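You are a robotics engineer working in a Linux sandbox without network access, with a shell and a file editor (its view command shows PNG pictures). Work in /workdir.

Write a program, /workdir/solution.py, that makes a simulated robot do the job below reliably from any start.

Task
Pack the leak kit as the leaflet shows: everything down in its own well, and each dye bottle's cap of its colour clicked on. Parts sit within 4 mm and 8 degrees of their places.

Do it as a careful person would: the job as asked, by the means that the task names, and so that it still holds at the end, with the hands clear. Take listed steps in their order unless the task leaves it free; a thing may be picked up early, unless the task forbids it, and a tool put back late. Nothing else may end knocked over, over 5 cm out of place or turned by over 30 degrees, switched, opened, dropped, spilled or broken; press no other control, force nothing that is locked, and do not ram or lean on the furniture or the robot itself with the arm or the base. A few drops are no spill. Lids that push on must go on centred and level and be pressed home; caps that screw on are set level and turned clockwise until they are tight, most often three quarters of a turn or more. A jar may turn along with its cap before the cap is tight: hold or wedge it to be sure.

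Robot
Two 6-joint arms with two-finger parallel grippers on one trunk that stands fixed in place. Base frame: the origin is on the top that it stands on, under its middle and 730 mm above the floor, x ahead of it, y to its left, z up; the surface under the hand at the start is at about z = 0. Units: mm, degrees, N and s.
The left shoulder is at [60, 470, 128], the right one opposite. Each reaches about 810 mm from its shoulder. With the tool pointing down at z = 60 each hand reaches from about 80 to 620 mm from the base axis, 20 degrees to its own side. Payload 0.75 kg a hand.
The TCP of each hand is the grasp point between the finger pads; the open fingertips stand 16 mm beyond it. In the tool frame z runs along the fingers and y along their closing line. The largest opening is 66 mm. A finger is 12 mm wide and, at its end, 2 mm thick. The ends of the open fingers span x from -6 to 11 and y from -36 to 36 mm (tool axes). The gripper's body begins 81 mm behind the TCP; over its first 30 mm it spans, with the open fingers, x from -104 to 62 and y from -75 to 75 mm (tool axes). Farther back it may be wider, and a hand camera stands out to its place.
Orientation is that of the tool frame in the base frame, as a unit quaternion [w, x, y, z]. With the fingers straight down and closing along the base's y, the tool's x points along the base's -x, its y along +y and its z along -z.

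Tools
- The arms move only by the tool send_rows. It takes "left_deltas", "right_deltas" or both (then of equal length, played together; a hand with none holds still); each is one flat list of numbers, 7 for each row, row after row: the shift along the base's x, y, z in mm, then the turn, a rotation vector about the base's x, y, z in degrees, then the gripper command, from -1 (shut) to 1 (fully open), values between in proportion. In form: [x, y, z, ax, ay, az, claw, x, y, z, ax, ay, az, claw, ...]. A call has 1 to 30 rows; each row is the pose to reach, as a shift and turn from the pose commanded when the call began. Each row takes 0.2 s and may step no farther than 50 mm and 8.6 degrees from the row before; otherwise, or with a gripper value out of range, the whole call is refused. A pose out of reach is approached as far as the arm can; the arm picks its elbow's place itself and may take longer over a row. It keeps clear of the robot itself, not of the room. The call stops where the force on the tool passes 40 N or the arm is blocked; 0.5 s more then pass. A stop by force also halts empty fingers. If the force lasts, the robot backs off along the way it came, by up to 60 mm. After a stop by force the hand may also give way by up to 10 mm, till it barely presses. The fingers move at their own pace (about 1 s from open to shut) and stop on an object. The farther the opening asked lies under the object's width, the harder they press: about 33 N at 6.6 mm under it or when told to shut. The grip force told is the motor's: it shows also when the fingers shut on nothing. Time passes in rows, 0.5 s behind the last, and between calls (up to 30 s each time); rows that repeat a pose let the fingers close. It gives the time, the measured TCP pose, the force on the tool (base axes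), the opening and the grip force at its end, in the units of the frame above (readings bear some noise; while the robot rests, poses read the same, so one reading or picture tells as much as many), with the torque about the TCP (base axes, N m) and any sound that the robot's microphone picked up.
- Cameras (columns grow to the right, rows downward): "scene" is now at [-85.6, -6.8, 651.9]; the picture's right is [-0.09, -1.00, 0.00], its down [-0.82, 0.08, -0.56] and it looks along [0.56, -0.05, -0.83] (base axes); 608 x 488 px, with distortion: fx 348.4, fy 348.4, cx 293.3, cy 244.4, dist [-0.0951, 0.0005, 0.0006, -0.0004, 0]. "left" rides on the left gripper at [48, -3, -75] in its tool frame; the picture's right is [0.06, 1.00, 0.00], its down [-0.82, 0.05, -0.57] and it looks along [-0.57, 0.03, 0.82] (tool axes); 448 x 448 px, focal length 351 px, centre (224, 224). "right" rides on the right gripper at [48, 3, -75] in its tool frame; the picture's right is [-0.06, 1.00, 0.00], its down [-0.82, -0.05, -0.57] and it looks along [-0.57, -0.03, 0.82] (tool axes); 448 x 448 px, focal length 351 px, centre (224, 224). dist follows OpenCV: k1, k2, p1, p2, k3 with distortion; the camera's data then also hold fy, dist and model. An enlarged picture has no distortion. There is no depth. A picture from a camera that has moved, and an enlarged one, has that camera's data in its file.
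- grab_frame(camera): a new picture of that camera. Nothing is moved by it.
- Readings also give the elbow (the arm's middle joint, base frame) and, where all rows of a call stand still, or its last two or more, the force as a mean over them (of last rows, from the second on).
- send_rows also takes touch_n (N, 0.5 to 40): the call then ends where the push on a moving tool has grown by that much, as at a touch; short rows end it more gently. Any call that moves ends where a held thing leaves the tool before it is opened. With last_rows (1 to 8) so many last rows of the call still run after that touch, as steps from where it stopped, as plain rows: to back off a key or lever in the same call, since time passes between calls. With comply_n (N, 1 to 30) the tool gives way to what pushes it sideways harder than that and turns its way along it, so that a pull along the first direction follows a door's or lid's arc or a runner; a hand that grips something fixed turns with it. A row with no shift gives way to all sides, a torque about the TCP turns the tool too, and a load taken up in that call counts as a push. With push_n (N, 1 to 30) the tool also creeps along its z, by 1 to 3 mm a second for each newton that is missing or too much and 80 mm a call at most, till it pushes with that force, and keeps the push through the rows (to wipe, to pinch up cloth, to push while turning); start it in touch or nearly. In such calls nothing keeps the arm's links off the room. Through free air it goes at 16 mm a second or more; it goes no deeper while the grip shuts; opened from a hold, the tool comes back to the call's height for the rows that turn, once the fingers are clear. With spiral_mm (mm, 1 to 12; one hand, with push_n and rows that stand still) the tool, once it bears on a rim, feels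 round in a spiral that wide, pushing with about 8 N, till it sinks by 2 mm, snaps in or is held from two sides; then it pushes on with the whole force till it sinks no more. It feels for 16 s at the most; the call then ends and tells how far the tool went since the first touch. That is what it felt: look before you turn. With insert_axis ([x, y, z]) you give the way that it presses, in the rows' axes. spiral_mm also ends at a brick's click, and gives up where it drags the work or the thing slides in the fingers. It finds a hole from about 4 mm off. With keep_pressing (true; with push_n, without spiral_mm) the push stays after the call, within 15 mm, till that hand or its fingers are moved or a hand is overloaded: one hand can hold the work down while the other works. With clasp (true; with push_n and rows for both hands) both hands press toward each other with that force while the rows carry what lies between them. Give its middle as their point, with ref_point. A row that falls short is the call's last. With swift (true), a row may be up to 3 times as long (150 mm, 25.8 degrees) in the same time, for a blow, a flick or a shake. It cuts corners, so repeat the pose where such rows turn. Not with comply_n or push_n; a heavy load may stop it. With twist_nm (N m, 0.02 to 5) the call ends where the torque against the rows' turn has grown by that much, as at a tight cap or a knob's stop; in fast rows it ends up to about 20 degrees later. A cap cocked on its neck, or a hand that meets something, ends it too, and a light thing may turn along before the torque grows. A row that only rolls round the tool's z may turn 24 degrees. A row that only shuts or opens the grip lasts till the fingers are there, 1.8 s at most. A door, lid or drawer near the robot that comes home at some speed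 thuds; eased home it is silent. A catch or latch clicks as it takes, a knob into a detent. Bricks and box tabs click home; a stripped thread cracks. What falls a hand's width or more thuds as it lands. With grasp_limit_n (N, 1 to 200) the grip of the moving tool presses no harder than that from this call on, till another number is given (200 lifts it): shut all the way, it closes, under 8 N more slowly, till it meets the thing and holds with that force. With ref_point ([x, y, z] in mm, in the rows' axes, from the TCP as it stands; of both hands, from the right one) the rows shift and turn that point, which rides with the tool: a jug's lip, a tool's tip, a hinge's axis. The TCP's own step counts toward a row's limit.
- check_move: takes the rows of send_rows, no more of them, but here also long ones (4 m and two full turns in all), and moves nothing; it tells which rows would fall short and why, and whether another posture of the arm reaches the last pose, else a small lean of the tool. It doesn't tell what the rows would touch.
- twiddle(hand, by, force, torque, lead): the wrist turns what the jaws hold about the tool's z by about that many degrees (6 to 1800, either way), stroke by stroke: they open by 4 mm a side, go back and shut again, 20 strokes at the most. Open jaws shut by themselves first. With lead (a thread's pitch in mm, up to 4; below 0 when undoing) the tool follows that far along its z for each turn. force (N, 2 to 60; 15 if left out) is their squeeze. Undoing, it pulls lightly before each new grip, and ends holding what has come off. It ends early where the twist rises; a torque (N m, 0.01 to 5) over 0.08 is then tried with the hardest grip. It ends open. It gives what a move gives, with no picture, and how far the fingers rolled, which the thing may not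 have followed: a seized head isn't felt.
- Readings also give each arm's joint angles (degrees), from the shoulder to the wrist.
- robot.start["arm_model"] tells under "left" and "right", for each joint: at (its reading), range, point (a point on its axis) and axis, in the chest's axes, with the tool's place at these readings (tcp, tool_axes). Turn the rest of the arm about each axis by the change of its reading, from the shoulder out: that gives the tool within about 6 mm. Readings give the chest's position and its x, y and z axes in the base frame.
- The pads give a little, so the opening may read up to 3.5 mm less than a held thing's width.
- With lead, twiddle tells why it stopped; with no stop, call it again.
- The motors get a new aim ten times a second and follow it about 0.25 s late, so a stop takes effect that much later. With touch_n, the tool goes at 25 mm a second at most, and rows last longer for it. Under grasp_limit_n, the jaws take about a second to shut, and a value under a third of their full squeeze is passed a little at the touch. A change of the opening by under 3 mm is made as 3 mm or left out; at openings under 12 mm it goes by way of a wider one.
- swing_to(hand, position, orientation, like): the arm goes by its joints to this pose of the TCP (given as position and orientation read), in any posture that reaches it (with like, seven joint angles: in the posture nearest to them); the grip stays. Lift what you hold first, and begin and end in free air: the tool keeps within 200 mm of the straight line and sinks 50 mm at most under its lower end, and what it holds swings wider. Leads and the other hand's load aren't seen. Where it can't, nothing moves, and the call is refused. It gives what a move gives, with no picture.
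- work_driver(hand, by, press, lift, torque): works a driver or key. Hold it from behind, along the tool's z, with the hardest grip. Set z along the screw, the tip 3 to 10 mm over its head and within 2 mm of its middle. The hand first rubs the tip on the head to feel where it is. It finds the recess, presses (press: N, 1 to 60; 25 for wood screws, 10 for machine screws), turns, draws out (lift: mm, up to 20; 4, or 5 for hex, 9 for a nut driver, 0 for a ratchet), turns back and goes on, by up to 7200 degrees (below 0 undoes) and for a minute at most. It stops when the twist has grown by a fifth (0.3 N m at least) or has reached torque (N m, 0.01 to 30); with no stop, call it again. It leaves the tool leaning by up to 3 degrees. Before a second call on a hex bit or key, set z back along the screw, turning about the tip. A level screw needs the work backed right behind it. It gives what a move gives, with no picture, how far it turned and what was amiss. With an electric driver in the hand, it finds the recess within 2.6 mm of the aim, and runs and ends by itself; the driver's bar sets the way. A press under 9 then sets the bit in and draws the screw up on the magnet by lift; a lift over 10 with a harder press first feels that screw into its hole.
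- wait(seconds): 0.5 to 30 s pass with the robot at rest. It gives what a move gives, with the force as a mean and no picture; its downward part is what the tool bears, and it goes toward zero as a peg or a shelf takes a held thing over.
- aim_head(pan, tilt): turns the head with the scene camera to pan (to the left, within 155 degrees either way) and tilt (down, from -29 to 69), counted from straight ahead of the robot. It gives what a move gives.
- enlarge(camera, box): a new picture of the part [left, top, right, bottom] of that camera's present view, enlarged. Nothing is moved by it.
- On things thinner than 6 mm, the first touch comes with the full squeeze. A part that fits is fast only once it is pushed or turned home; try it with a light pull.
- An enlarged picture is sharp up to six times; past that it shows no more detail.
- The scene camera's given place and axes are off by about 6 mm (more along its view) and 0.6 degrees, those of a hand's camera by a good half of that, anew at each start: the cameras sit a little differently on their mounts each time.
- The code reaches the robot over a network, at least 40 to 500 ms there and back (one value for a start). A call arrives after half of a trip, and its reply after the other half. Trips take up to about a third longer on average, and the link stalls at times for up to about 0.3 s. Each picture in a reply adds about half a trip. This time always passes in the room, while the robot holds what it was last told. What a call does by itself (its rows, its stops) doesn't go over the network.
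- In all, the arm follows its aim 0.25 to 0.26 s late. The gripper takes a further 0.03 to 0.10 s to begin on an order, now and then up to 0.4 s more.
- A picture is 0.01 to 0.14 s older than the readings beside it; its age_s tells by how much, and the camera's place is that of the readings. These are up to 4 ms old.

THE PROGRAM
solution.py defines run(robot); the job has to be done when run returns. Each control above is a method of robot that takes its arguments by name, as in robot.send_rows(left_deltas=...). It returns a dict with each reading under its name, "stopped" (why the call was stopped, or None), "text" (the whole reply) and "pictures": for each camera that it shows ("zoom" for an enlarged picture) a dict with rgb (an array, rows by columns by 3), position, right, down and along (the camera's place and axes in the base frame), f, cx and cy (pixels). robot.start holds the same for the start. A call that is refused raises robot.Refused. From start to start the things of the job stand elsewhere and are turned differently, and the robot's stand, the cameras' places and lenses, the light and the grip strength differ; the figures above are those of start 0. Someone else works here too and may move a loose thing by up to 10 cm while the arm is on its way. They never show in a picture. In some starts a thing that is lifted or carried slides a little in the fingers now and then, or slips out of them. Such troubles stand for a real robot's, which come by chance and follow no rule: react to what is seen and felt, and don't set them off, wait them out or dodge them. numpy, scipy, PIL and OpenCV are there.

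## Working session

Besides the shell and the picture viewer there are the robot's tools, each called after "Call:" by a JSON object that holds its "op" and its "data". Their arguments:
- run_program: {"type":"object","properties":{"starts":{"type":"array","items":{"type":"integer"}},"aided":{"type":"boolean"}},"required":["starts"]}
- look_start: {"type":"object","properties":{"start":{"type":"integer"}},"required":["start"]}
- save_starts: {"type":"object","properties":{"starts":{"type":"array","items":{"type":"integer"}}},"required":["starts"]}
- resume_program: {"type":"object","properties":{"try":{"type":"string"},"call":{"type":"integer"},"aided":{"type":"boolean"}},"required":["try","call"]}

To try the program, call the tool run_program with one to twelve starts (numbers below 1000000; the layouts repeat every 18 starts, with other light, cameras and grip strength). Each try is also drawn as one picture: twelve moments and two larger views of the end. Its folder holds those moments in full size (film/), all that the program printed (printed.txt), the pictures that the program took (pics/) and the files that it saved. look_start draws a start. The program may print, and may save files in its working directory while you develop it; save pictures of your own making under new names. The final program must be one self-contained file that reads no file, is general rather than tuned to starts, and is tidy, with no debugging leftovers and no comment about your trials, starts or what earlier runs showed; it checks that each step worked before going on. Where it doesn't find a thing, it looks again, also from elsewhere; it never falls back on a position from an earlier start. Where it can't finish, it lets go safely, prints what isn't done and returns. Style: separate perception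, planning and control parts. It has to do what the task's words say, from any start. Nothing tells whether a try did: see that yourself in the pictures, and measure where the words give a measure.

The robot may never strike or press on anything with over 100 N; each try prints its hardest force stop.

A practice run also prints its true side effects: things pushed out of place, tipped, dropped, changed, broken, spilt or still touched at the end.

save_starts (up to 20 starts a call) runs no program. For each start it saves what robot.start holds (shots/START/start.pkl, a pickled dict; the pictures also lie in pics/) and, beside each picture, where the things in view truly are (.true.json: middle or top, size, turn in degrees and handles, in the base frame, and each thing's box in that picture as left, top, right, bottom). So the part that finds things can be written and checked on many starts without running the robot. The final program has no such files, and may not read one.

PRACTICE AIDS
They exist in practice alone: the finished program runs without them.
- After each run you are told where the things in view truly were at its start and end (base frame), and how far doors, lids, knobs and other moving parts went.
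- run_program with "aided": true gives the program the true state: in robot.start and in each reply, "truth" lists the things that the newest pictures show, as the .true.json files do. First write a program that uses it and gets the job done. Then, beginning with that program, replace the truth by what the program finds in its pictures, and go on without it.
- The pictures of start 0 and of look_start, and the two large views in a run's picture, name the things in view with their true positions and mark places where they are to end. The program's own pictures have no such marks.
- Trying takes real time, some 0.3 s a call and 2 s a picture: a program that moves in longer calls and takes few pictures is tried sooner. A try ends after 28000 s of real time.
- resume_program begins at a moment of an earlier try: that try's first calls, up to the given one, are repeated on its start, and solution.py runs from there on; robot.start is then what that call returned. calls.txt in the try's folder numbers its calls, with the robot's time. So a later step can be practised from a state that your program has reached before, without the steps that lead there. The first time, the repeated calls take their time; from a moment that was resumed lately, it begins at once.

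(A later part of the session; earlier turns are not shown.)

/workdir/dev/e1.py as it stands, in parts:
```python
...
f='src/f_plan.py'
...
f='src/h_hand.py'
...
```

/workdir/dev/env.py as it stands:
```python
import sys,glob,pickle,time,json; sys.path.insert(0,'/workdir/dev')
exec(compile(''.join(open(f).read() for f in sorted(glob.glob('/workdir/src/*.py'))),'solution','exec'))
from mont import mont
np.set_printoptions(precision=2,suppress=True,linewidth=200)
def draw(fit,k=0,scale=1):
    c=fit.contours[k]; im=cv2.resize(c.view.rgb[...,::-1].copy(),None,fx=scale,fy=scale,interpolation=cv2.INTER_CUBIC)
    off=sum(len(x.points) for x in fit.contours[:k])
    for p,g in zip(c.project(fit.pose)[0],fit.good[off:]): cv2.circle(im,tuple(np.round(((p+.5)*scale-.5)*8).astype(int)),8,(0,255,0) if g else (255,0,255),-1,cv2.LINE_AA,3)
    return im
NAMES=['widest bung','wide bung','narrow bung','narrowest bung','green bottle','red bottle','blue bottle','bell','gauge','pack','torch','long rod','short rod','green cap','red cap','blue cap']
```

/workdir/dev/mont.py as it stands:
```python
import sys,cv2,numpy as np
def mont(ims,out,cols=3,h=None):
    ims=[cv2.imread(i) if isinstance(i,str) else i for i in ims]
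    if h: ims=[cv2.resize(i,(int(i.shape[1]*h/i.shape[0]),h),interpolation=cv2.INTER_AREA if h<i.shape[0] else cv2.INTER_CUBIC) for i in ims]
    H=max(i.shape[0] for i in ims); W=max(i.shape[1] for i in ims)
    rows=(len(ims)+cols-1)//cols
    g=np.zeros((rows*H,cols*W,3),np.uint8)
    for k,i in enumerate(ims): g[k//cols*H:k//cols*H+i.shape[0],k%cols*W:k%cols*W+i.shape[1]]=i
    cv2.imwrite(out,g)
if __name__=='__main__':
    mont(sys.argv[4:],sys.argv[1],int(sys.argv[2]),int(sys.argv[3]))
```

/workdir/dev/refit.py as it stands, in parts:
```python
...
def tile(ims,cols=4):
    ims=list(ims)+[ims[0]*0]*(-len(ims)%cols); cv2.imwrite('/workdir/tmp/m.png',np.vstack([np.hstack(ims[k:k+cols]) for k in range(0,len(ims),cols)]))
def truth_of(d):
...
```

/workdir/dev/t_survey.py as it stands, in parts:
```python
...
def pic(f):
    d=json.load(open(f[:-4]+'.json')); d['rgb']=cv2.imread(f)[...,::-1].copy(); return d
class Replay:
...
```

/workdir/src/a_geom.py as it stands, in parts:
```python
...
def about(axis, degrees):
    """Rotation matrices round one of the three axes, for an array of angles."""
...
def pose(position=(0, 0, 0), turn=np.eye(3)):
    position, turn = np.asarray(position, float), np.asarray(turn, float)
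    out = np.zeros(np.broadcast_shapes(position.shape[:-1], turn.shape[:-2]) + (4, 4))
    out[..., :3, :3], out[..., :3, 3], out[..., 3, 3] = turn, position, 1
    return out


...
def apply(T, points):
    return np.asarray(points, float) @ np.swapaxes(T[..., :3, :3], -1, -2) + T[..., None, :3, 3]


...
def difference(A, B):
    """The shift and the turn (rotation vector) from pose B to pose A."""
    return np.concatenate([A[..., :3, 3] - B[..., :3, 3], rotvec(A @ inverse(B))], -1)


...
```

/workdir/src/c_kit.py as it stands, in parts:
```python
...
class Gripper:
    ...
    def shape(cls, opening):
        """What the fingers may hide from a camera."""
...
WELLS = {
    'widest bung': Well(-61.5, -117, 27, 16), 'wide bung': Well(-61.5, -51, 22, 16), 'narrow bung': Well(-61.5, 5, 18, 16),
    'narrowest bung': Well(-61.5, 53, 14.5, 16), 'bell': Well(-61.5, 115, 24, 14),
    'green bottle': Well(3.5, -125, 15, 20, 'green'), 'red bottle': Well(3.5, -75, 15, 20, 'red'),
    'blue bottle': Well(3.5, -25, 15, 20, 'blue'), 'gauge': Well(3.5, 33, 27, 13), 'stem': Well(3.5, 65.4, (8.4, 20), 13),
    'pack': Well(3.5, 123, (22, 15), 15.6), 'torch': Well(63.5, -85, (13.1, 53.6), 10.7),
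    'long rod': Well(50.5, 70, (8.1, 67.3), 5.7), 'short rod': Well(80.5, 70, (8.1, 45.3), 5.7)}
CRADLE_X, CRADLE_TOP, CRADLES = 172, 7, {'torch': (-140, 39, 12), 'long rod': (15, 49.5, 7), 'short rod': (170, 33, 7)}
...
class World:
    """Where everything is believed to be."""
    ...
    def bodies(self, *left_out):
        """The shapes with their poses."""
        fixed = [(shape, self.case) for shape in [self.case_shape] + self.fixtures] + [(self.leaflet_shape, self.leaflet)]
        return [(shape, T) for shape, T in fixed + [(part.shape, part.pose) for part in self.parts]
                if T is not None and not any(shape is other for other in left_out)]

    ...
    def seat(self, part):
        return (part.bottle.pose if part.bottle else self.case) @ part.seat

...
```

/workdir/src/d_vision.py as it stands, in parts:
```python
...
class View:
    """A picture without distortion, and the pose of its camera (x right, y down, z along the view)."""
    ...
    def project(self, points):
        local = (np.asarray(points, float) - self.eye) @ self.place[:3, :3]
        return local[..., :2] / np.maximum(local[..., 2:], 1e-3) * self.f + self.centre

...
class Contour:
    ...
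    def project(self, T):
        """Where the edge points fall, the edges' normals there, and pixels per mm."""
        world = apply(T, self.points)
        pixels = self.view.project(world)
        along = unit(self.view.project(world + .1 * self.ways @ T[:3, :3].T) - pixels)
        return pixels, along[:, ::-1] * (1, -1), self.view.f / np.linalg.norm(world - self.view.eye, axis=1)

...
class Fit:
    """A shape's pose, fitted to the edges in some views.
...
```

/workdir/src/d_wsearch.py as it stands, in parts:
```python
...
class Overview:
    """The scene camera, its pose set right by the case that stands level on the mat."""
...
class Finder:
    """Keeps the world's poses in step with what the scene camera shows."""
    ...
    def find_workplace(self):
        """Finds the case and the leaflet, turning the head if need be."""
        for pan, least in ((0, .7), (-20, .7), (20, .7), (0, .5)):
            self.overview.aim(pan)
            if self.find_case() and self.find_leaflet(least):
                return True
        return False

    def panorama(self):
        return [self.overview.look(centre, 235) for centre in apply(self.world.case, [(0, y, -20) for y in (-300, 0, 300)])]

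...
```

View /workdir/runs/034_start106/film.png

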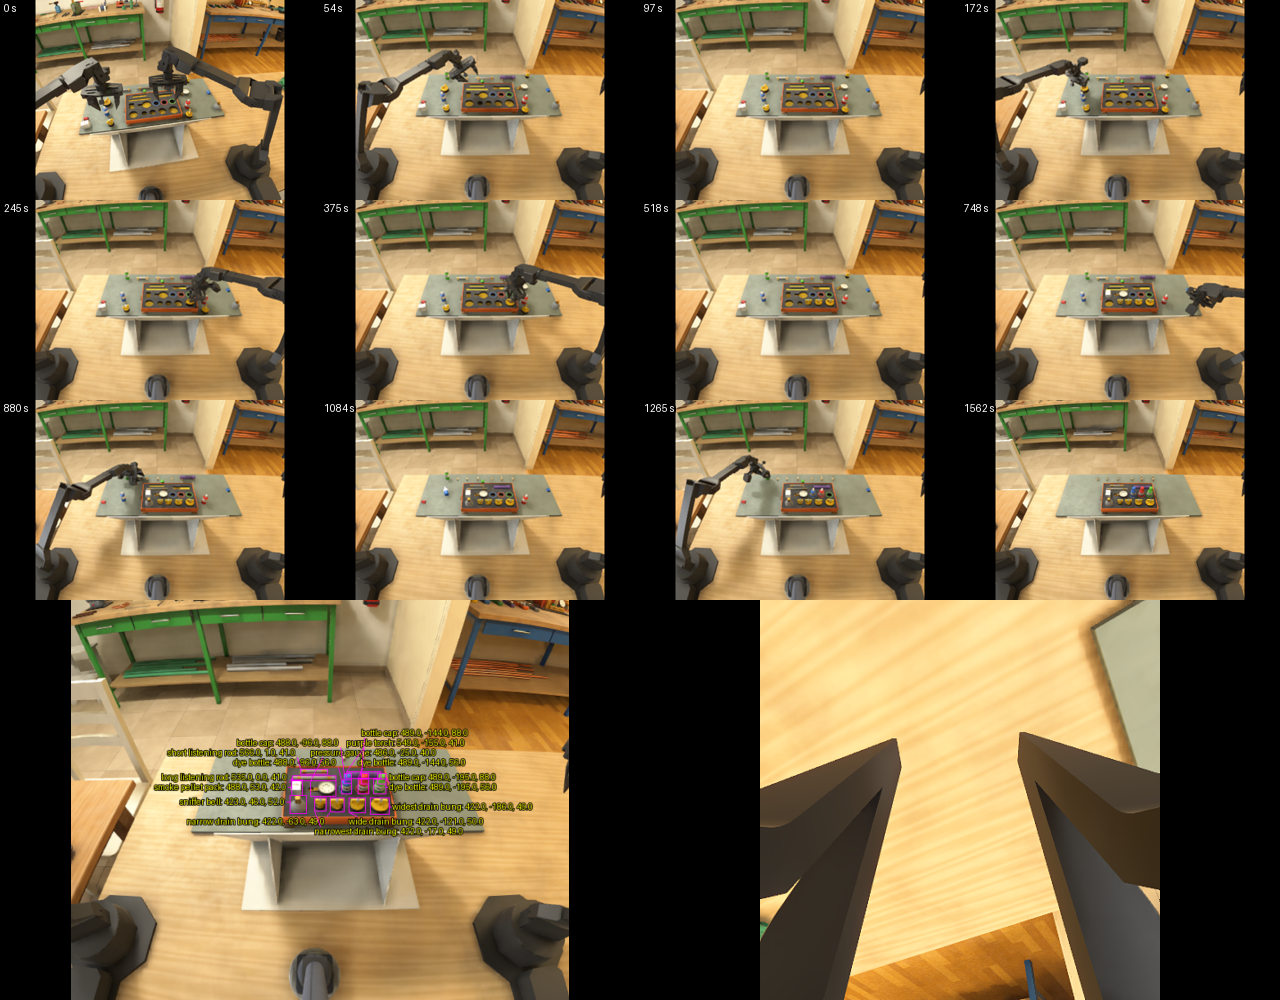

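```bash
cd /workdir/dev; cat > v.py <<'E'
from t_survey import *
# true end poses of run 034 (x y z turn), in the reply's order; first: long rod's true x y at the start
R={
100:"605 -55|373 -189 49 -90|373 -121 50 -90|373 -66 49 -86|372 -19 49 90|438 -194 56|439 -144 56|438 -96 56|372 43 52|437 -25 40 90|437 53 42 90|499 -157 41 90|484 -1 41 90|513 0 41 90",
101:"605 -55|372 -188 49 -90|372 -121 49 -90|372 -64 49 90|371 -17 49 -89|437 -196 56|437 -144 56|437 -94 56|371 45 52|436 -25 40 91|437 54 42 -90|496 -156 41 90|486 1 41 90|513 0 41 90",
102:"605 45|372 -87 49 -91|373 -22 49 -90|374 35 49 90|372 81 49 -90|439 -96 56|438 -45 56|438 4 56|372 143 52|437 73 40 90|439 152 42 -91|499 -57 41 90|486 100 41 90|513 99 41 90",
103:"655 -55|423 -187 51 90|421 -123 49 -90|423 -64 50 -89|423 -19 50 88|487 -196 56|487 -145 56|486 -95 56|421 45 52|487 -27 40 90|488 52 42 89|546 -157 41 90|535 -1 41 90|566 0 41 90",
104:"605 -55|375 -187 51 -90|375 -121 49 90|374 -64 49 -90|375 -17 49 -90|440 -196 56|440 -145 56|439 -96 56|375 44 52|439 -26 40 90|439 53 42 -89|500 -157 41 90|488 -1 41 90|518 -2 41 90",
105:"605 45|372 -86 50 -90|373 -22 49 95|374 34 49 -90|373 80 50 91|438 -96 56|437 -45 56|438 5 56|374 144 52|438 74 40 89|439 152 42 90|499 -56 41 90|485 100 41 90|513 99 41 90",
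106:"655 -55|422 -186 49 84|422 -121 50 -90|422 -63 49 90|422 -17 49 91|489 -195 56|489 -144 56|488 -96 56|423 46 52|486 -25 40 90|488 53 42 -91|549 -155 41 90|535 0 41 90|566 1 41 90",
107:"655 95|423 -36 49 89|423 28 49 92|422 85 49 -90|423 134 50 -88|488 -45 56|488 5 56|488 56 56|424 195 52|488 126 40 90|488 204 42 90|549 -7 41 90|536 151 41 90|565 149 41 90",
108:"605 -55|372 -187 50 -91|373 -121 51 90|373 -65 49 -90|373 -17 49 -89|437 -195 56|439 -145 56|437 -95 56|372 45 52|437 -26 40 90|438 52 42 -90|496 -156 41 90|483 -1 41 90|514 0 41 90",
109:"605 -55|373 -187 51 89|373 -120 49 -90|374 -65 49 -90|373 -17 49 -91|439 -194 56|438 -145 56|438 -94 56|375 46 52|437 -24 40 90|439 53 42 -90|498 -156 41 90|486 1 41 90|517 2 41 90",
110:"605 -5|373 -136 50 90|372 -72 49 91|373 -15 49 90|373 32 49 -89|438 -146 56|439 -95 56|437 -45 56|374 96 52|438 24 40 90|438 102 42 90|496 -107 41 90|486 51 41 90|515 49 41 90",
111:"655 95|424 -37 49 90|421 28 50 -86|423 84 49 -90|422 133 49 -90|488 -45 56|487 4 56|487 54 56|423 195 52|487 125 40 89|488 203 42 89|546 -6 41 90|536 149 41 90|564 151 41 89"}
N=['widest bung','wide bung','narrow bung','narrowest bung','green bottle','red bottle','blue bottle','bell','gauge','pack','torch','long rod','short rod']
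ims=[]
for k,s in R.items():
    rows=[[float(x) for x in r.split()] for r in s.split('|')]; run=f'034_start{k}'
    W=World(); F=Finder(W,Overview(Replay(run),lambda:[])); F.find_workplace(); by={p.name:p for p in W.parts}
    z=sorted(glob.glob(f'/workdir/runs/{run}/pics/*_zoom.png'),key=lambda f:int(f.split('/')[-1].split('_')[0]))
    first=F.panorama()[1]; last=View(pic(z[-4])); last.place=F.overview.fix@last.place
    a=Fit([first],W.case_shape,W.case,W.bodies(W.case_shape),[6,6,.1,.05,.05,2],10)
    for p in W.parts: p.pose=W.seat(p)
    b=Fit([last],W.case_shape,W.case,W.bodies(W.case_shape),[6,6,.1,.05,.05,2],10); sh=difference(b.pose,a.pose)
    case=pose([rows[0][0]-172+sh[0],rows[0][1]-15+sh[1],42],about(2,sh[5]))
    off=[np.linalg.norm(np.array(r[:3])-apply(case@by[n].seat,[by[n].shape.middle])[0]) for n,r in zip(N,rows[1:])]
    ang=[abs(abs(r[3])-90) if len(r)>3 else 0 for r in rows[1:]]
    print(k,'case shift %.1f %.1f mm %.2f deg (q %.2f)'%(sh[0],sh[1],sh[5],b.quality),'| worst %.1f mm (%s), %.0f deg (%s)'%(max(off),N[np.argmax(off)],max(ang),N[np.argmax(ang)]),flush=True)
    c=last.project(W.case[:3,3]+15*Z); im=cv2.warpAffine(last.rgb[...,::-1].copy(),np.array([[1.25,0,260-1.25*c[0]],[0,1.25,180-1.25*c[1]]]),(520,340),flags=cv2.INTER_CUBIC)
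    cv2.putText(im,str(k),(4,20),0,.7,(255,255,255),2); ims.append(im)
cv2.imwrite('/workdir/tmp/ends034.png',np.vstack([np.hstack(ims[i:i+3]) for i in range(0,12,3)]))
E
timeout 400 python3 v.py
```

```text
100 case shift 0.0 -0.3 mm 0.22 deg (q 0.75) | worst 2.9 mm (torch), 4 deg (narrow bung)
101 case shift -0.4 0.4 mm 0.04 deg (q 0.73) | worst 3.0 mm (long rod), 1 deg (narrowest bung)
102 case shift 0.2 -0.5 mm 0.02 deg (q 0.71) | worst 2.7 mm (torch), 1 deg (widest bung)
103 case shift -0.3 -0.5 mm 0.01 deg (q 0.70) | worst 2.9 mm (short rod), 2 deg (narrowest bung)
104 case shift 1.3 -0.4 mm -0.05 deg (q 0.73) | worst 3.5 mm (short rod), 1 deg (pack)
105 case shift -0.3 -0.6 mm 0.05 deg (q 0.72) | worst 3.2 mm (narrowest bung), 5 deg (wide bung)
106 case shift -0.3 0.5 mm 0.04 deg (q 0.72) | worst 2.8 mm (short rod), 6 deg (widest bung)
107 case shift -0.1 0.2 mm 0.04 deg (q 0.73) | worst 3.4 mm (torch), 2 deg (wide bung)
108 case shift -0.4 0.3 mm 0.08 deg (q 0.75) | worst 2.9 mm (red bottle), 1 deg (widest bung)
109 case shift 0.5 0.5 mm 0.06 deg (q 0.72) | worst 3.4 mm (short rod), 1 deg (widest bung)
110 case shift -0.0 -0.3 mm 0.03 deg (q 0.72) | worst 2.9 mm (bell), 1 deg (wide bung)
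111 case shift -0.1 -0.4 mm 0.07 deg (q 0.68) | worst 2.8 mm (long rod), 4 deg (wide bung)
```

View /workdir/tmp/ends034.png

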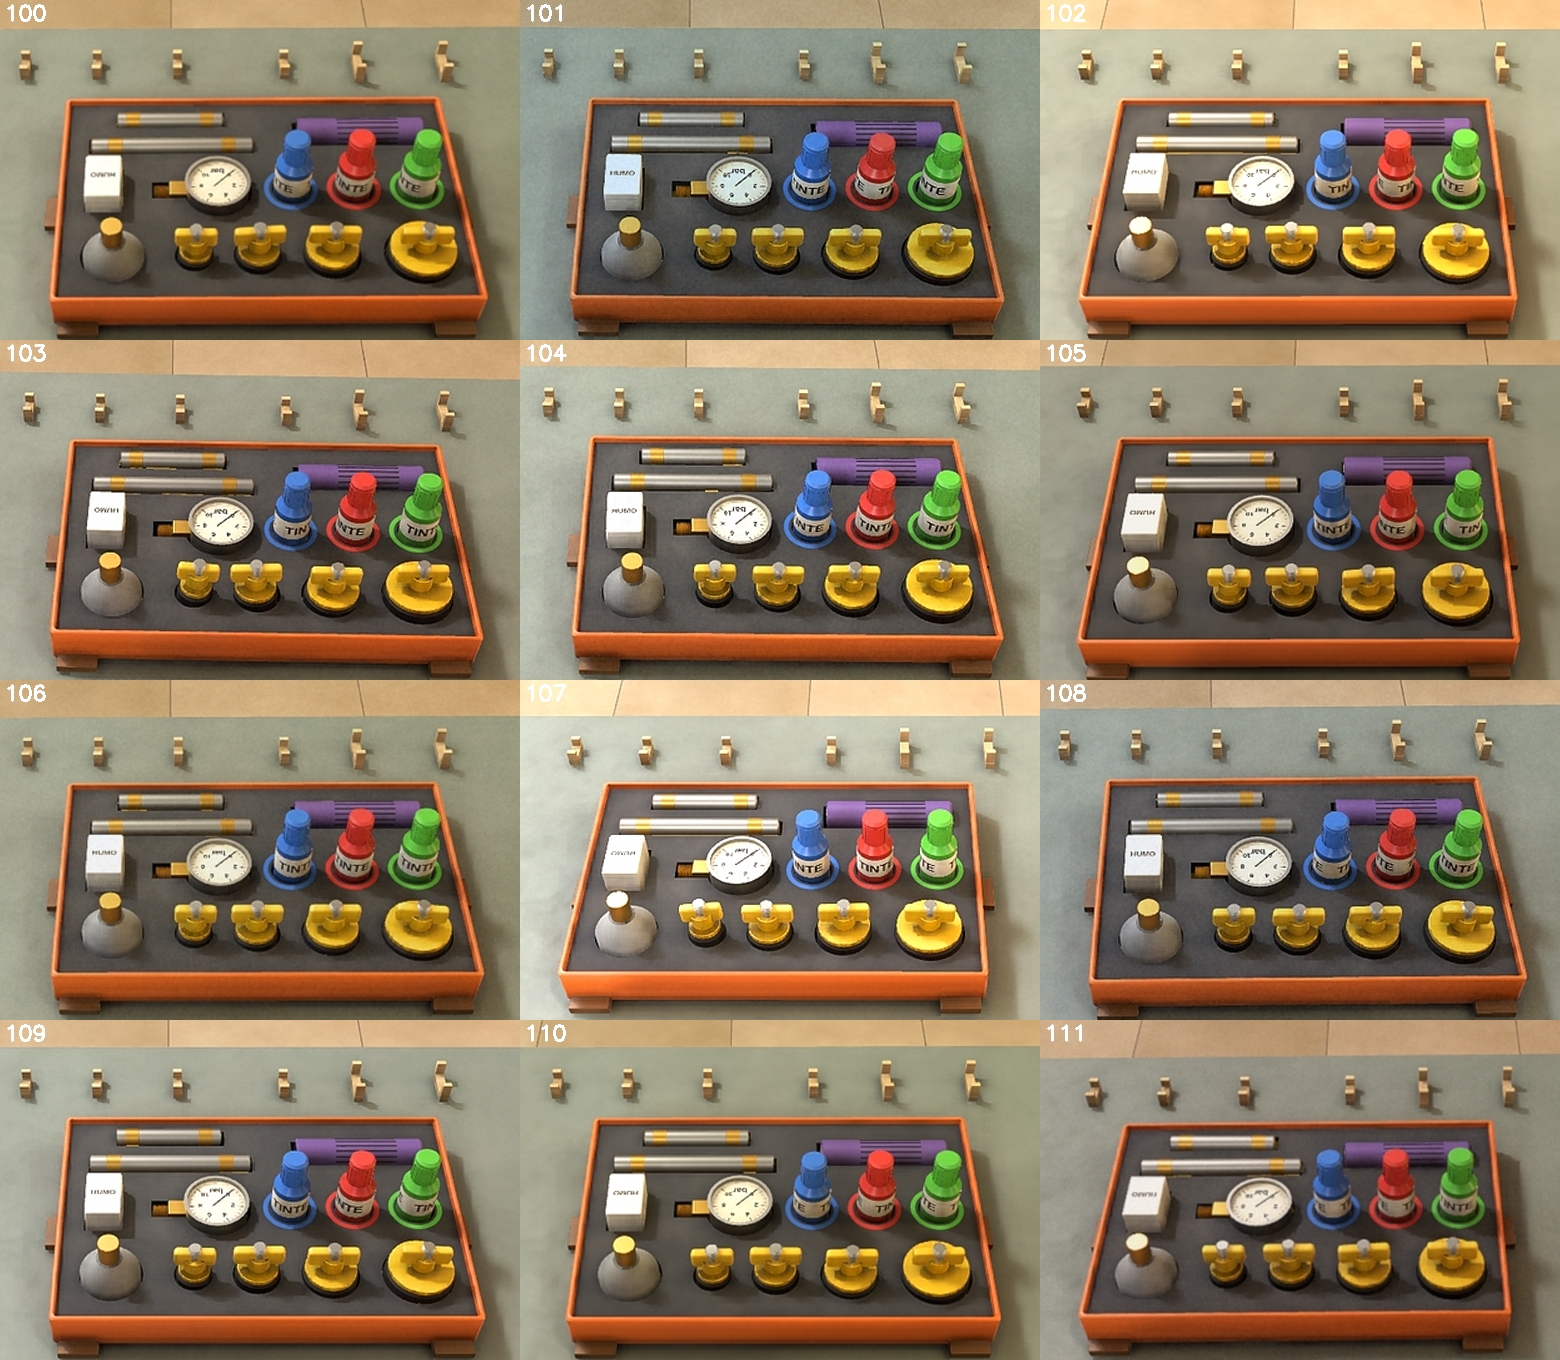

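```bash
cd /workdir; grep -v -E "^[0-9]+ [0-9.]+ s (send_rows|grab_frame|enlarge|swing_to|aim_head)$" runs/034_start1{01,06,07,10,11}/calls.txt | cut -c1-200 | head -20; ls runs | head -30 | tr '\n' ' '; ls tmp | tr '\n' ' ' | cut -c1-1500; echo; for k in 101 106 107 110 111; do echo $k; ls runs/034_start$k/pics | grep png | sort -n | sed 's/.png//; s/_left/L/; s/_right/R/; s/_zoom/z/; s/_scene/S/' | tr '\n' ' ' | python3 -c "
import sys,re
t=sys.stdin.read().split(); out=[]; run=[]
for x in t+['0e']:
    if x.endswith('z'): run.append(x)
    else:
        if len(run)>4: out.append('%s..%s(%d)'%(run[0],run[-1],len(run)))
        run=[]
print(' '.join(out))"; done
```

```text
002_start1 003_start0 004_start0 005_start0 006_start0 007_start0 007_start18 007_start36 008_start0 008_start18 008_start36 009_start0 009_start18 010_start1 010_start2 010_start3 010_start4 010_start5 010_start6 010_start7 010_start8 010_start9 011_start13 011_start14 011_start4 012_start7 013_start10 013_start7 014_start2 014_start20 I22.pkl a.png b.png cal.pkl caps.pkl caseP.pkl cases.png d0001.jpg d0002.jpg d0003.jpg d0004.jpg d0005.jpg d0006.jpg d0007.jpg d0008.jpg d0009.jpg d0010.jpg d0011.jpg d0012.jpg d0013.jpg d0014.jpg d0015.jpg d0016.jpg d0017.jpg d0018.jpg d0019.jpg d0020.jpg d0021.jpg d0022.jpg d0023.jpg d0024.jpg d0025.jpg d0026.jpg d0027.jpg d0028.jpg d0029.jpg d0030.jpg d0031.jpg d0032.jpg d0033.jpg d0034.jpg d0035.jpg d0036.jpg d0037.jpg d0038.jpg d0039.jpg d0040.jpg d0041.jpg e1.py e2.py e3.py ends034.png f0001.pkl f0002.pkl f0003.pkl f0004.pkl f0005.pkl f0006.pkl f0007.pkl f0008.pkl f0009.pkl f0010.pkl f0011.pkl f0012.pkl f0013.pkl f0014.pkl f0015.pkl f0016.pkl f0017.pkl f0018.pkl f0019.pkl f0020.pkl f0021.pkl f0022.pkl f0023.pkl f0024.pkl f0025.pkl f0026.pkl f0027.pkl f0028.pkl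 f0029.pkl f0030.pkl f0031.pkl f0032.pkl f0033.pkl f0034.pkl f0035.pkl f0036.pkl f0037.pkl f0038.pkl f0039.pkl f0040.pkl f0041.pkl g.py l9.py log.pkl log.txt m.png m0.png m1.png m2.png m4.png m7.png moves.pkl o1 o2 p1.txt p2.txt plan.txt po.pkl s023.txt s024.txt sol_022.py sol_023.py sol_024.py sol_031.py sol_032.py sol_034.py src_022 torch.png 

101
009z..031z(21) 091z..099z(7)
106
009z..032z(21) 572z..579z(7) 649z..657z(7)
107
008z..029z(21)
110
009z..030z(21)
111
008z..029z(21) 174z..181z(7)
```

```bash
cd /workdir; grep -n -i -E "start [0-9]|run [0-9]|trial|earlier|debug|open\(|pickle|truth|TODO|import " solution.py | head -20; grep -n "print(" solution.py; sed -n 1,25p solution.py; awk '{ if (length($0)>150) n++ } END { print n+0, "lines over 150 chars" }' solution.py
```

```text
8:from contextlib import suppress
9:from functools import partial
10:from operator import itemgetter
12:import cv2
13:import numpy as np
14:from scipy.sparse.csgraph import dijkstra
15:from scipy.spatial.transform import Rotation
1625:            todo = np.flatnonzero(costs > fall + 1.5)
1626:            tools = shifted(T, lift * Z) @ part.spins[:, None] @ grasps.poses[todo]
1627:            cost = self.rate(arm, part, tools, grasps.releases[todo], final * part.depth - lift + 10, 35, final * part.push) + fall
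1628:            better = cost.min(0) < costs[todo]
1629:            costs[todo[better]], poses[todo[better]] = cost.min(0)[better], tools[cost.argmin(0), np.arange(len(todo))][better]
2421:                print('setback:', setback)
2575:    print('Not packed: ' + ', '.join(left) if left else 'The kit is packed.')
"""Packs the leak kit in the leaflet's order: bungs; pellet pack, gauge and bell; rods and torch; bottles; their caps.

Perception fits the shapes of the case and the parts to the edges in the pictures. Planning chooses the arm, the grasp,
a stopover where one grasp won't do, and a free route. Control calibrates each arm on the case, lines every grasp and
every insertion up by the hand's camera, and presses bungs and caps home. Each part is looked at once it has been let
go, and a part that has slipped or been moved is searched for anew.
"""
from contextlib import suppress
from functools import partial
from operator import itemgetter

import cv2
import numpy as np
from scipy.sparse.csgraph import dijkstra
from scipy.spatial.transform import Rotation

# ======================================================================================
# Geometry: poses are 4 x 4 matrices, lengths mm, angles degrees
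# ======================================================================================

X, Y, Z = np.eye(3)
DOWN = np.diag([-1., 1, -1])


def rot(vector):
0 lines over 150 chars
```

```bash
cd /workdir; for r in 003_start0 004_start0 005_start0 006_start0; do echo $r: $(ls runs/$r/pics | grep png | tr '\n' ' ' | cut -c1-500); done
cat > dev/v.py <<'E'
import glob,cv2,numpy as np,json,re
def P(k): return sorted(glob.glob(f'/workdir/runs/034_start{k}/pics/*.png'),key=lambda f:int(f.split('/')[-1].split('_')[0]))
for k in (101,106,107,110,111):
    # hand pictures taken just before a head review that is not preceded by a two-view check
    t=[f.split('/')[-1][:-4] for f in P(k)]
    s=''.join('z' if 'zoom' in x else x.split('_')[1][0] for x in t)
    print(k,' '.join('%s:%s'%(t[m.start()].split('_')[0],m[0][0]+str(len(m[0]))) for m in re.finditer(r'(.)\1*',s) if m.start()>40))
E
python3 dev/v.py
```

```text
003_start0: 000_left.png 000_right.png 000_scene.png 001_zoom.png 002_zoom.png 003_zoom.png 004_zoom.png 005_zoom.png 006_zoom.png 007_zoom.png
004_start0: 000_left.png 000_right.png 000_scene.png 002_zoom.png 004_zoom.png 008_left.png 009_zoom.png
005_start0: 000_left.png 000_right.png 000_scene.png 005_zoom.png 006_zoom.png 007_zoom.png 008_zoom.png 009_zoom.png 010_zoom.png 011_zoom.png 021_zoom.png 022_zoom.png 023_zoom.png 024_zoom.png 025_zoom.png 026_zoom.png 027_zoom.png 029_zoom.png 030_zoom.png 031_zoom.png 032_zoom.png 033_zoom.png 034_zoom.png 036_zoom.png
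006_start0: 000_left.png 000_right.png 000_scene.png 005_left.png 006_zoom.png 008_left.png 009_zoom.png 011_left.png 012_zoom.png 015_left.png 016_zoom.png 018_left.png 019_zoom.png 020_scene.png
101 090:l1 091:z7 103:l6 128:z3 138:r7 166:z4 173:r4 197:z4 203:r7 238:z4 245:l6 272:z4 279:r6 306:z4 313:l11 360:z4 366:r6 388:z4 394:r8 424:z4 430:r8 466:z4 473:l8 516:z4 522:r8 561:z4 567:l7 602:z4 608:r7 633:z4 639:l7 671:z3 677:r7 708:z4 714:r5 733:z3 739:r7 765:z3 773:l8 812:z3 819:r8 850:z4
106 090:l5 111:z3 118:r7 145:z4 152:r4 175:z4 182:r4 204:z4 210:r4 230:z4 236:r8 273:z4 279:l8 314:z4 321:r7 350:z4 357:l8 409:z4 415:r7 442:z4 449:r6 476:z4 482:r8 516:z4 522:l7 550:z4 556:r3 572:z7 582:r7 627:z4 633:l3 649:z7 660:l5 677:z3 682:l6 709:z4 715:r7 742:z4 748:l6 778:z3 784:r6 811:z4 817:r6 839:z3 846:l8 878:z3 885:r1 886:z3 891:r8 927:z4
107 086:l7 120:z4 126:r8 169:z4 175:l7 209:z4 217:r6 247:z3 253:l8 290:z4 296:l8 328:z4 335:r7 369:z3 376:l7 401:z4 408:r7 433:z3 441:l2 451:z3 456:l7 484:z4 491:l2 506:z3 511:l7 534:z4 540:l7 577:z4 583:r8 623:z4 629:l5 646:z3 652:l7 684:z4 690:r8 725:z4 731:l8 764:z4 770:r5 790:z3 796:r7 826:z3 833:l6 857:z3 865:r8 897:z4
110 087:l7 123:z4 131:r6 158:z4 165:l7 197:z4 204:r8 254:z4 260:l7 287:z4 294:r7 324:z4 331:r2 342:z3 348:r7 376:z4 382:l7 408:z4 415:l8 460:z4 467:r7 506:z4 512:l6 536:z4 543:r8 575:z4 581:l6 603:z3 611:r7 638:z4 644:r7 679:z3 687:l7 720:z3 727:r6 756:z4
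111 088:l7 122:z4 128:r7 166:z4 173:l1 174:z7 185:l7 213:z4 219:r6 242:z3 249:l8 282:z4 288:l8 313:z4 320:r6 347:z3 354:l7 384:z4 390:r8 419:z3 426:l7 455:z4 462:l8 496:z4 502:l8 543:z4 550:r7 579:z4 585:l7 613:z4 619:r8 653:z4 659:l6 683:z3 691:r7 719:z4 725:r6 746:z3 751:r6 777:z3 785:l8 820:z3 828:r7 857:z4
```

```bash
cd /workdir/dev; cat > v.py <<'E'
import glob,cv2,numpy as np
def P(k): return sorted(glob.glob(f'/workdir/runs/034_start{k}/pics/*.png'),key=lambda f:int(f.split('/')[-1].split('_')[0]))
def num(f): return int(f.split('/')[-1].split('_')[0])
rows=[]
for k,n in ((106,572),(106,649),(107,451),(110,342),(101,91),(111,174)):
    fs=P(k); before=[f for f in fs if num(f)<n and 'zoom' not in f][-1]; after=[f for f in fs if num(f)>=n]
    z=[f for f in after if 'zoom' in f][:3]; nxt=[f for f in after if 'zoom' not in f][0]
    row=[]
    for f in [before]+z+[nxt]:
        im=cv2.imread(f); im=cv2.resize(im,(int(im.shape[1]*270/im.shape[0]),270)); cv2.putText(im,'%d %s'%(k,f.split('/')[-1][:-4]),(3,16),0,.55,(255,255,255),2); row.append(im)
    rows.append(np.hstack(row))
w=min(r.shape[1] for r in rows); cv2.imwrite('/workdir/tmp/m.png',np.vstack([r[:,:w] for r in rows]))
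E
timeout 100 python3 v.py; timeout 60 python3 mont.py ../tmp/m1.png 3 520 ../runs/004_start0/pics/009_zoom.png ../runs/006_start0/pics/0{06,09,12,16,19}_zoom.png
```

```text
(no output)
```

View /workdir/tmp/m.png

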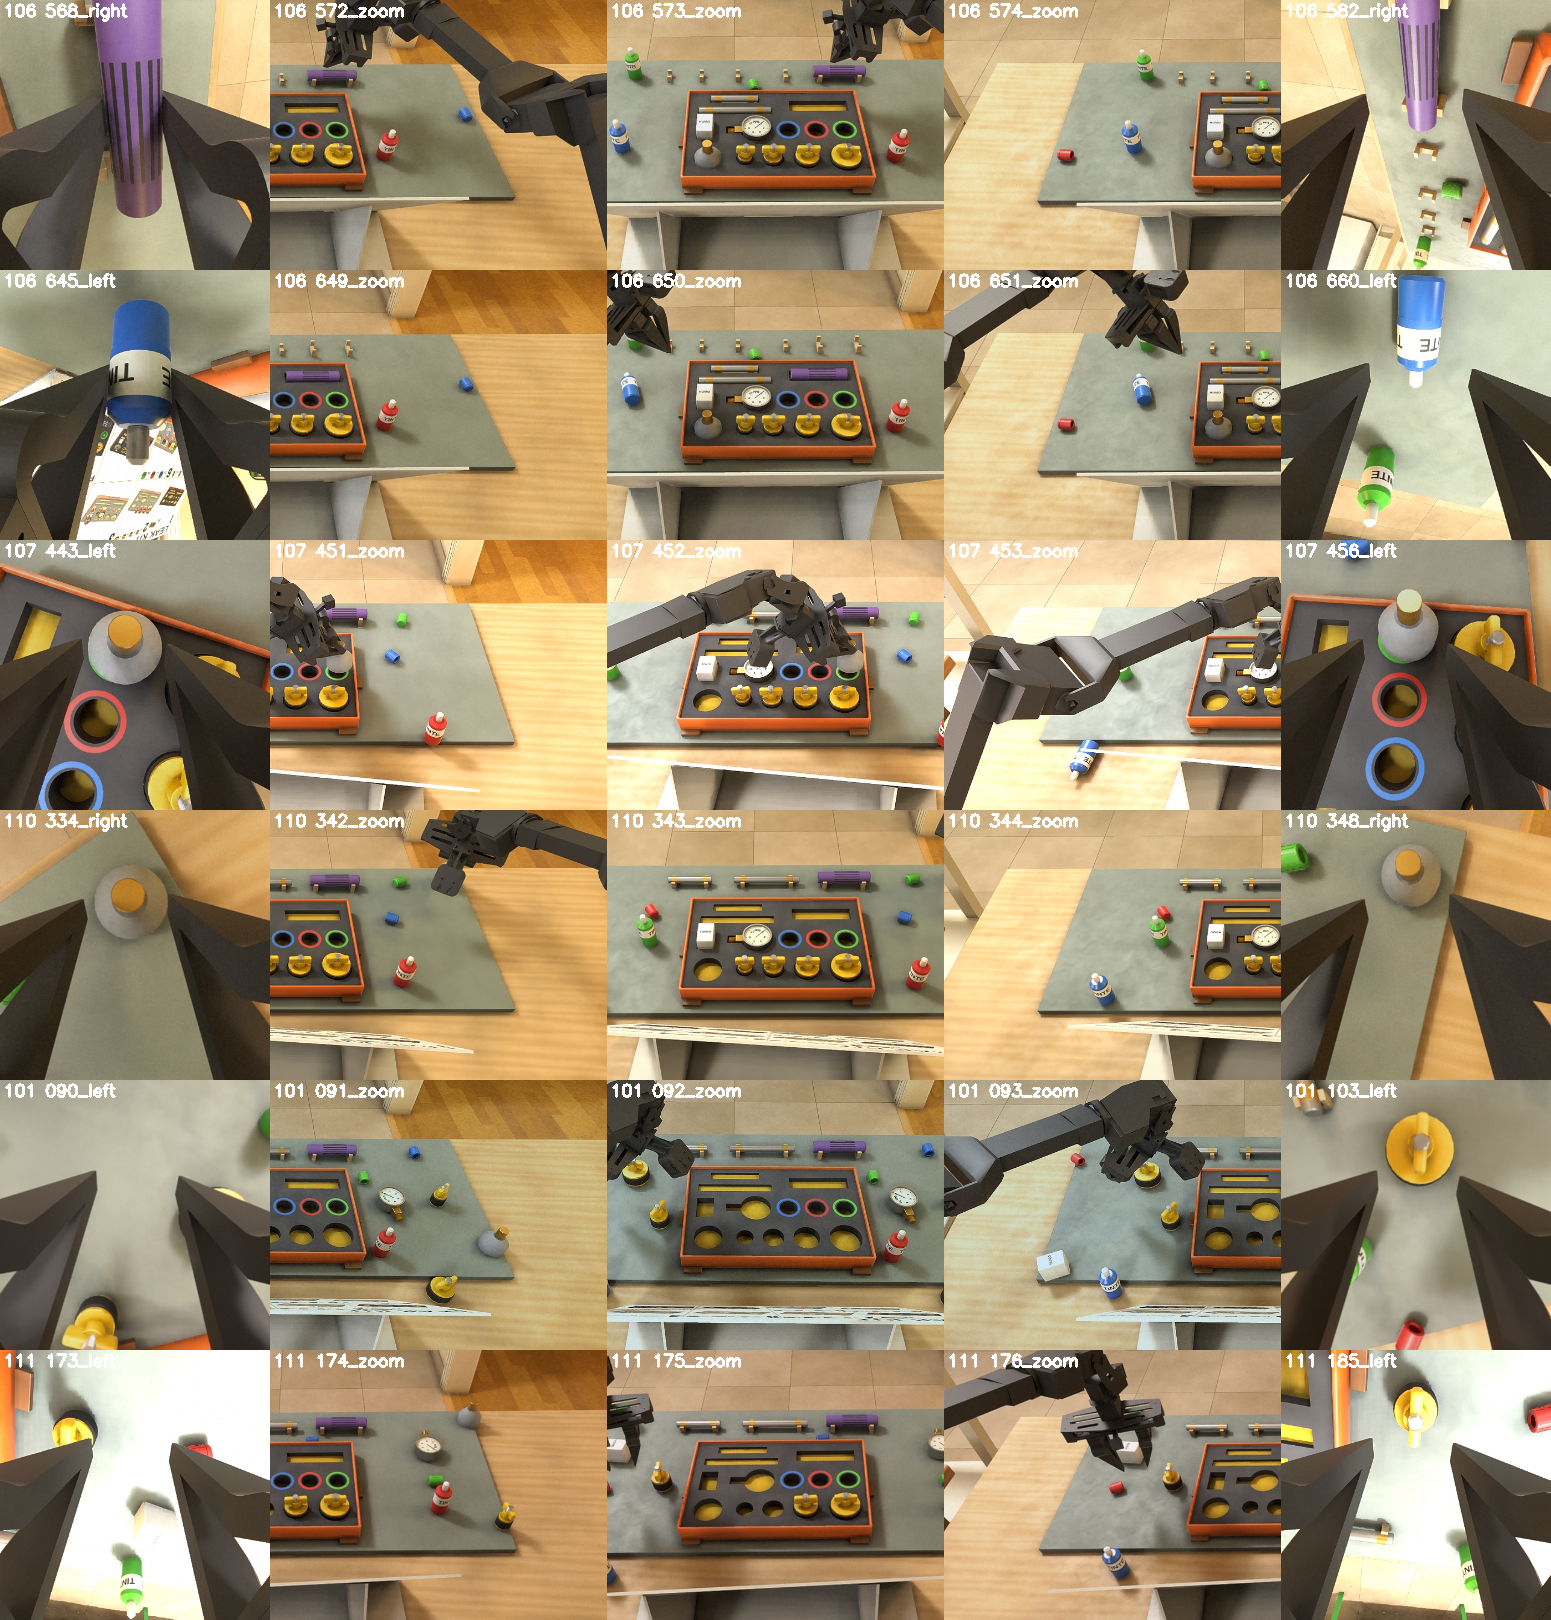

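View /workdir/tmp/m1.png

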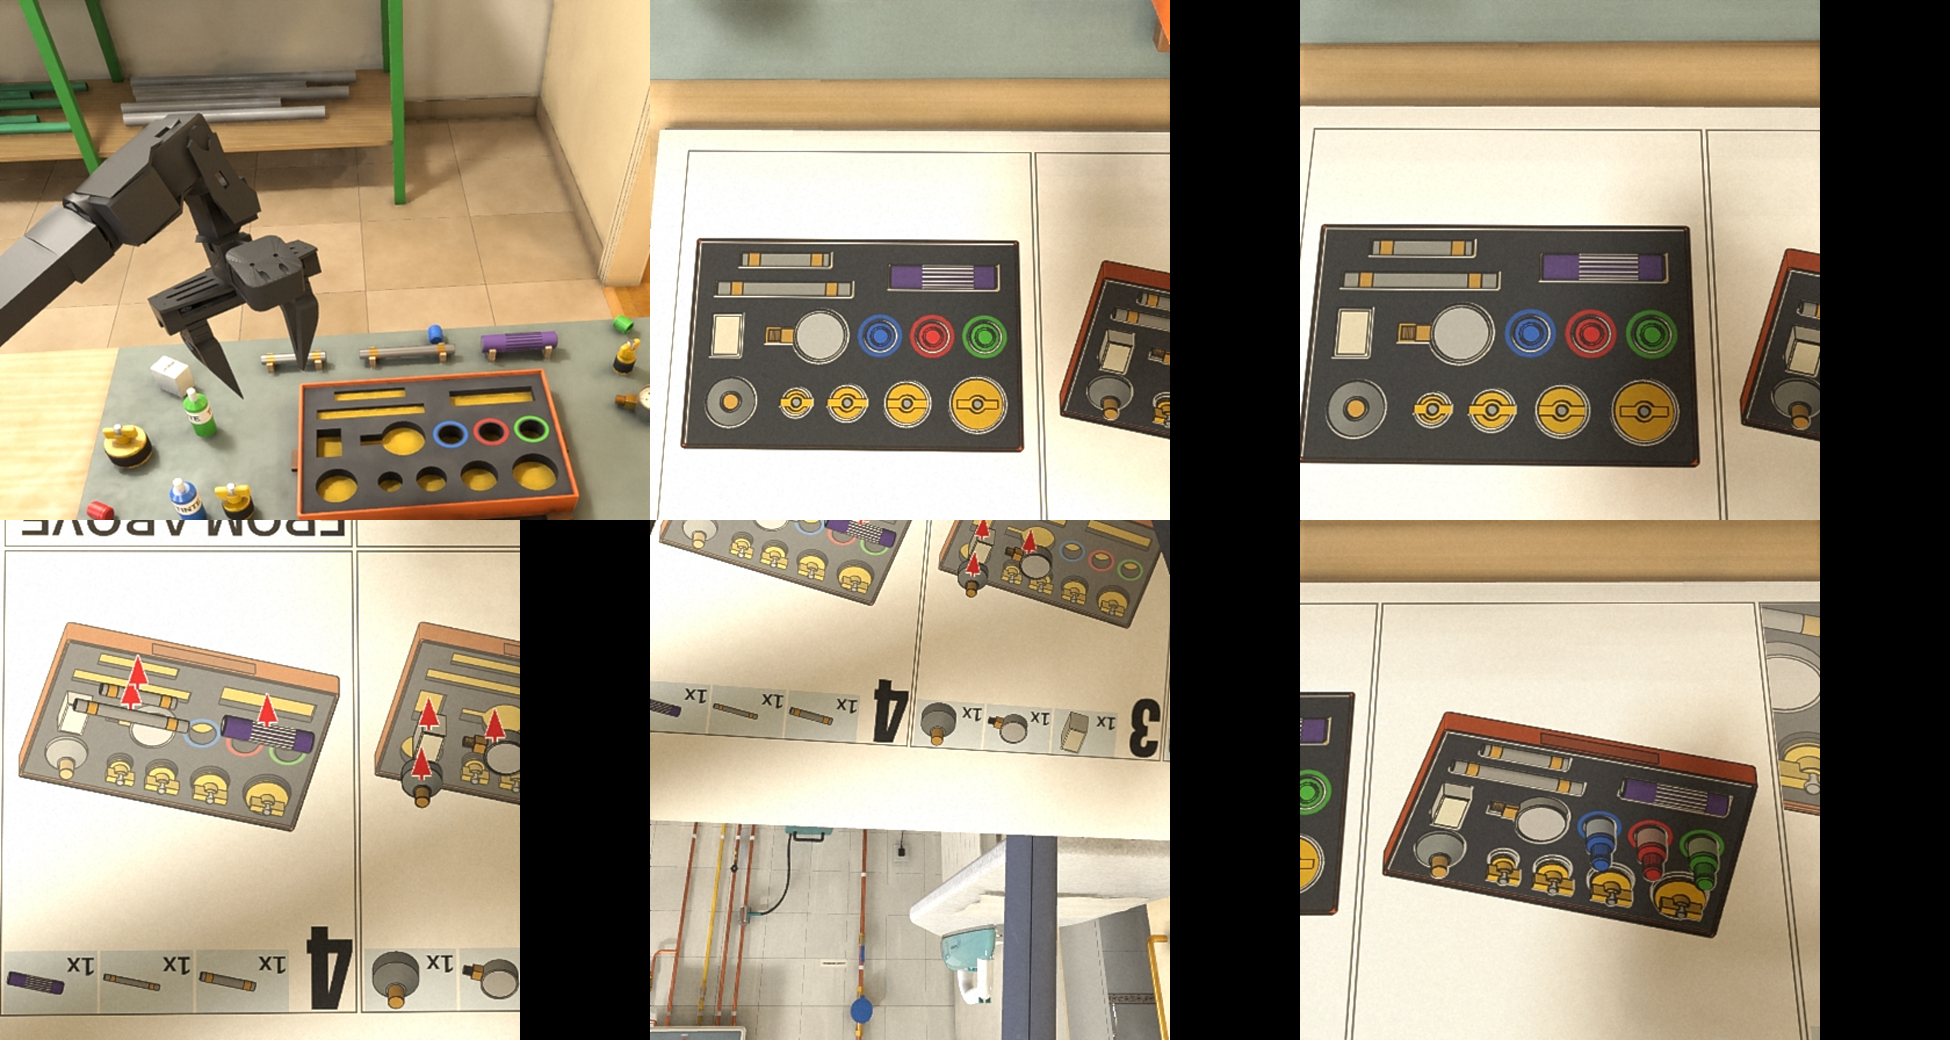

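```bash
cd /workdir; cp dev/v.py dev/v_setbacks.py; cmp solution.py tmp/sol_034.py
```

```text
(no output)
```

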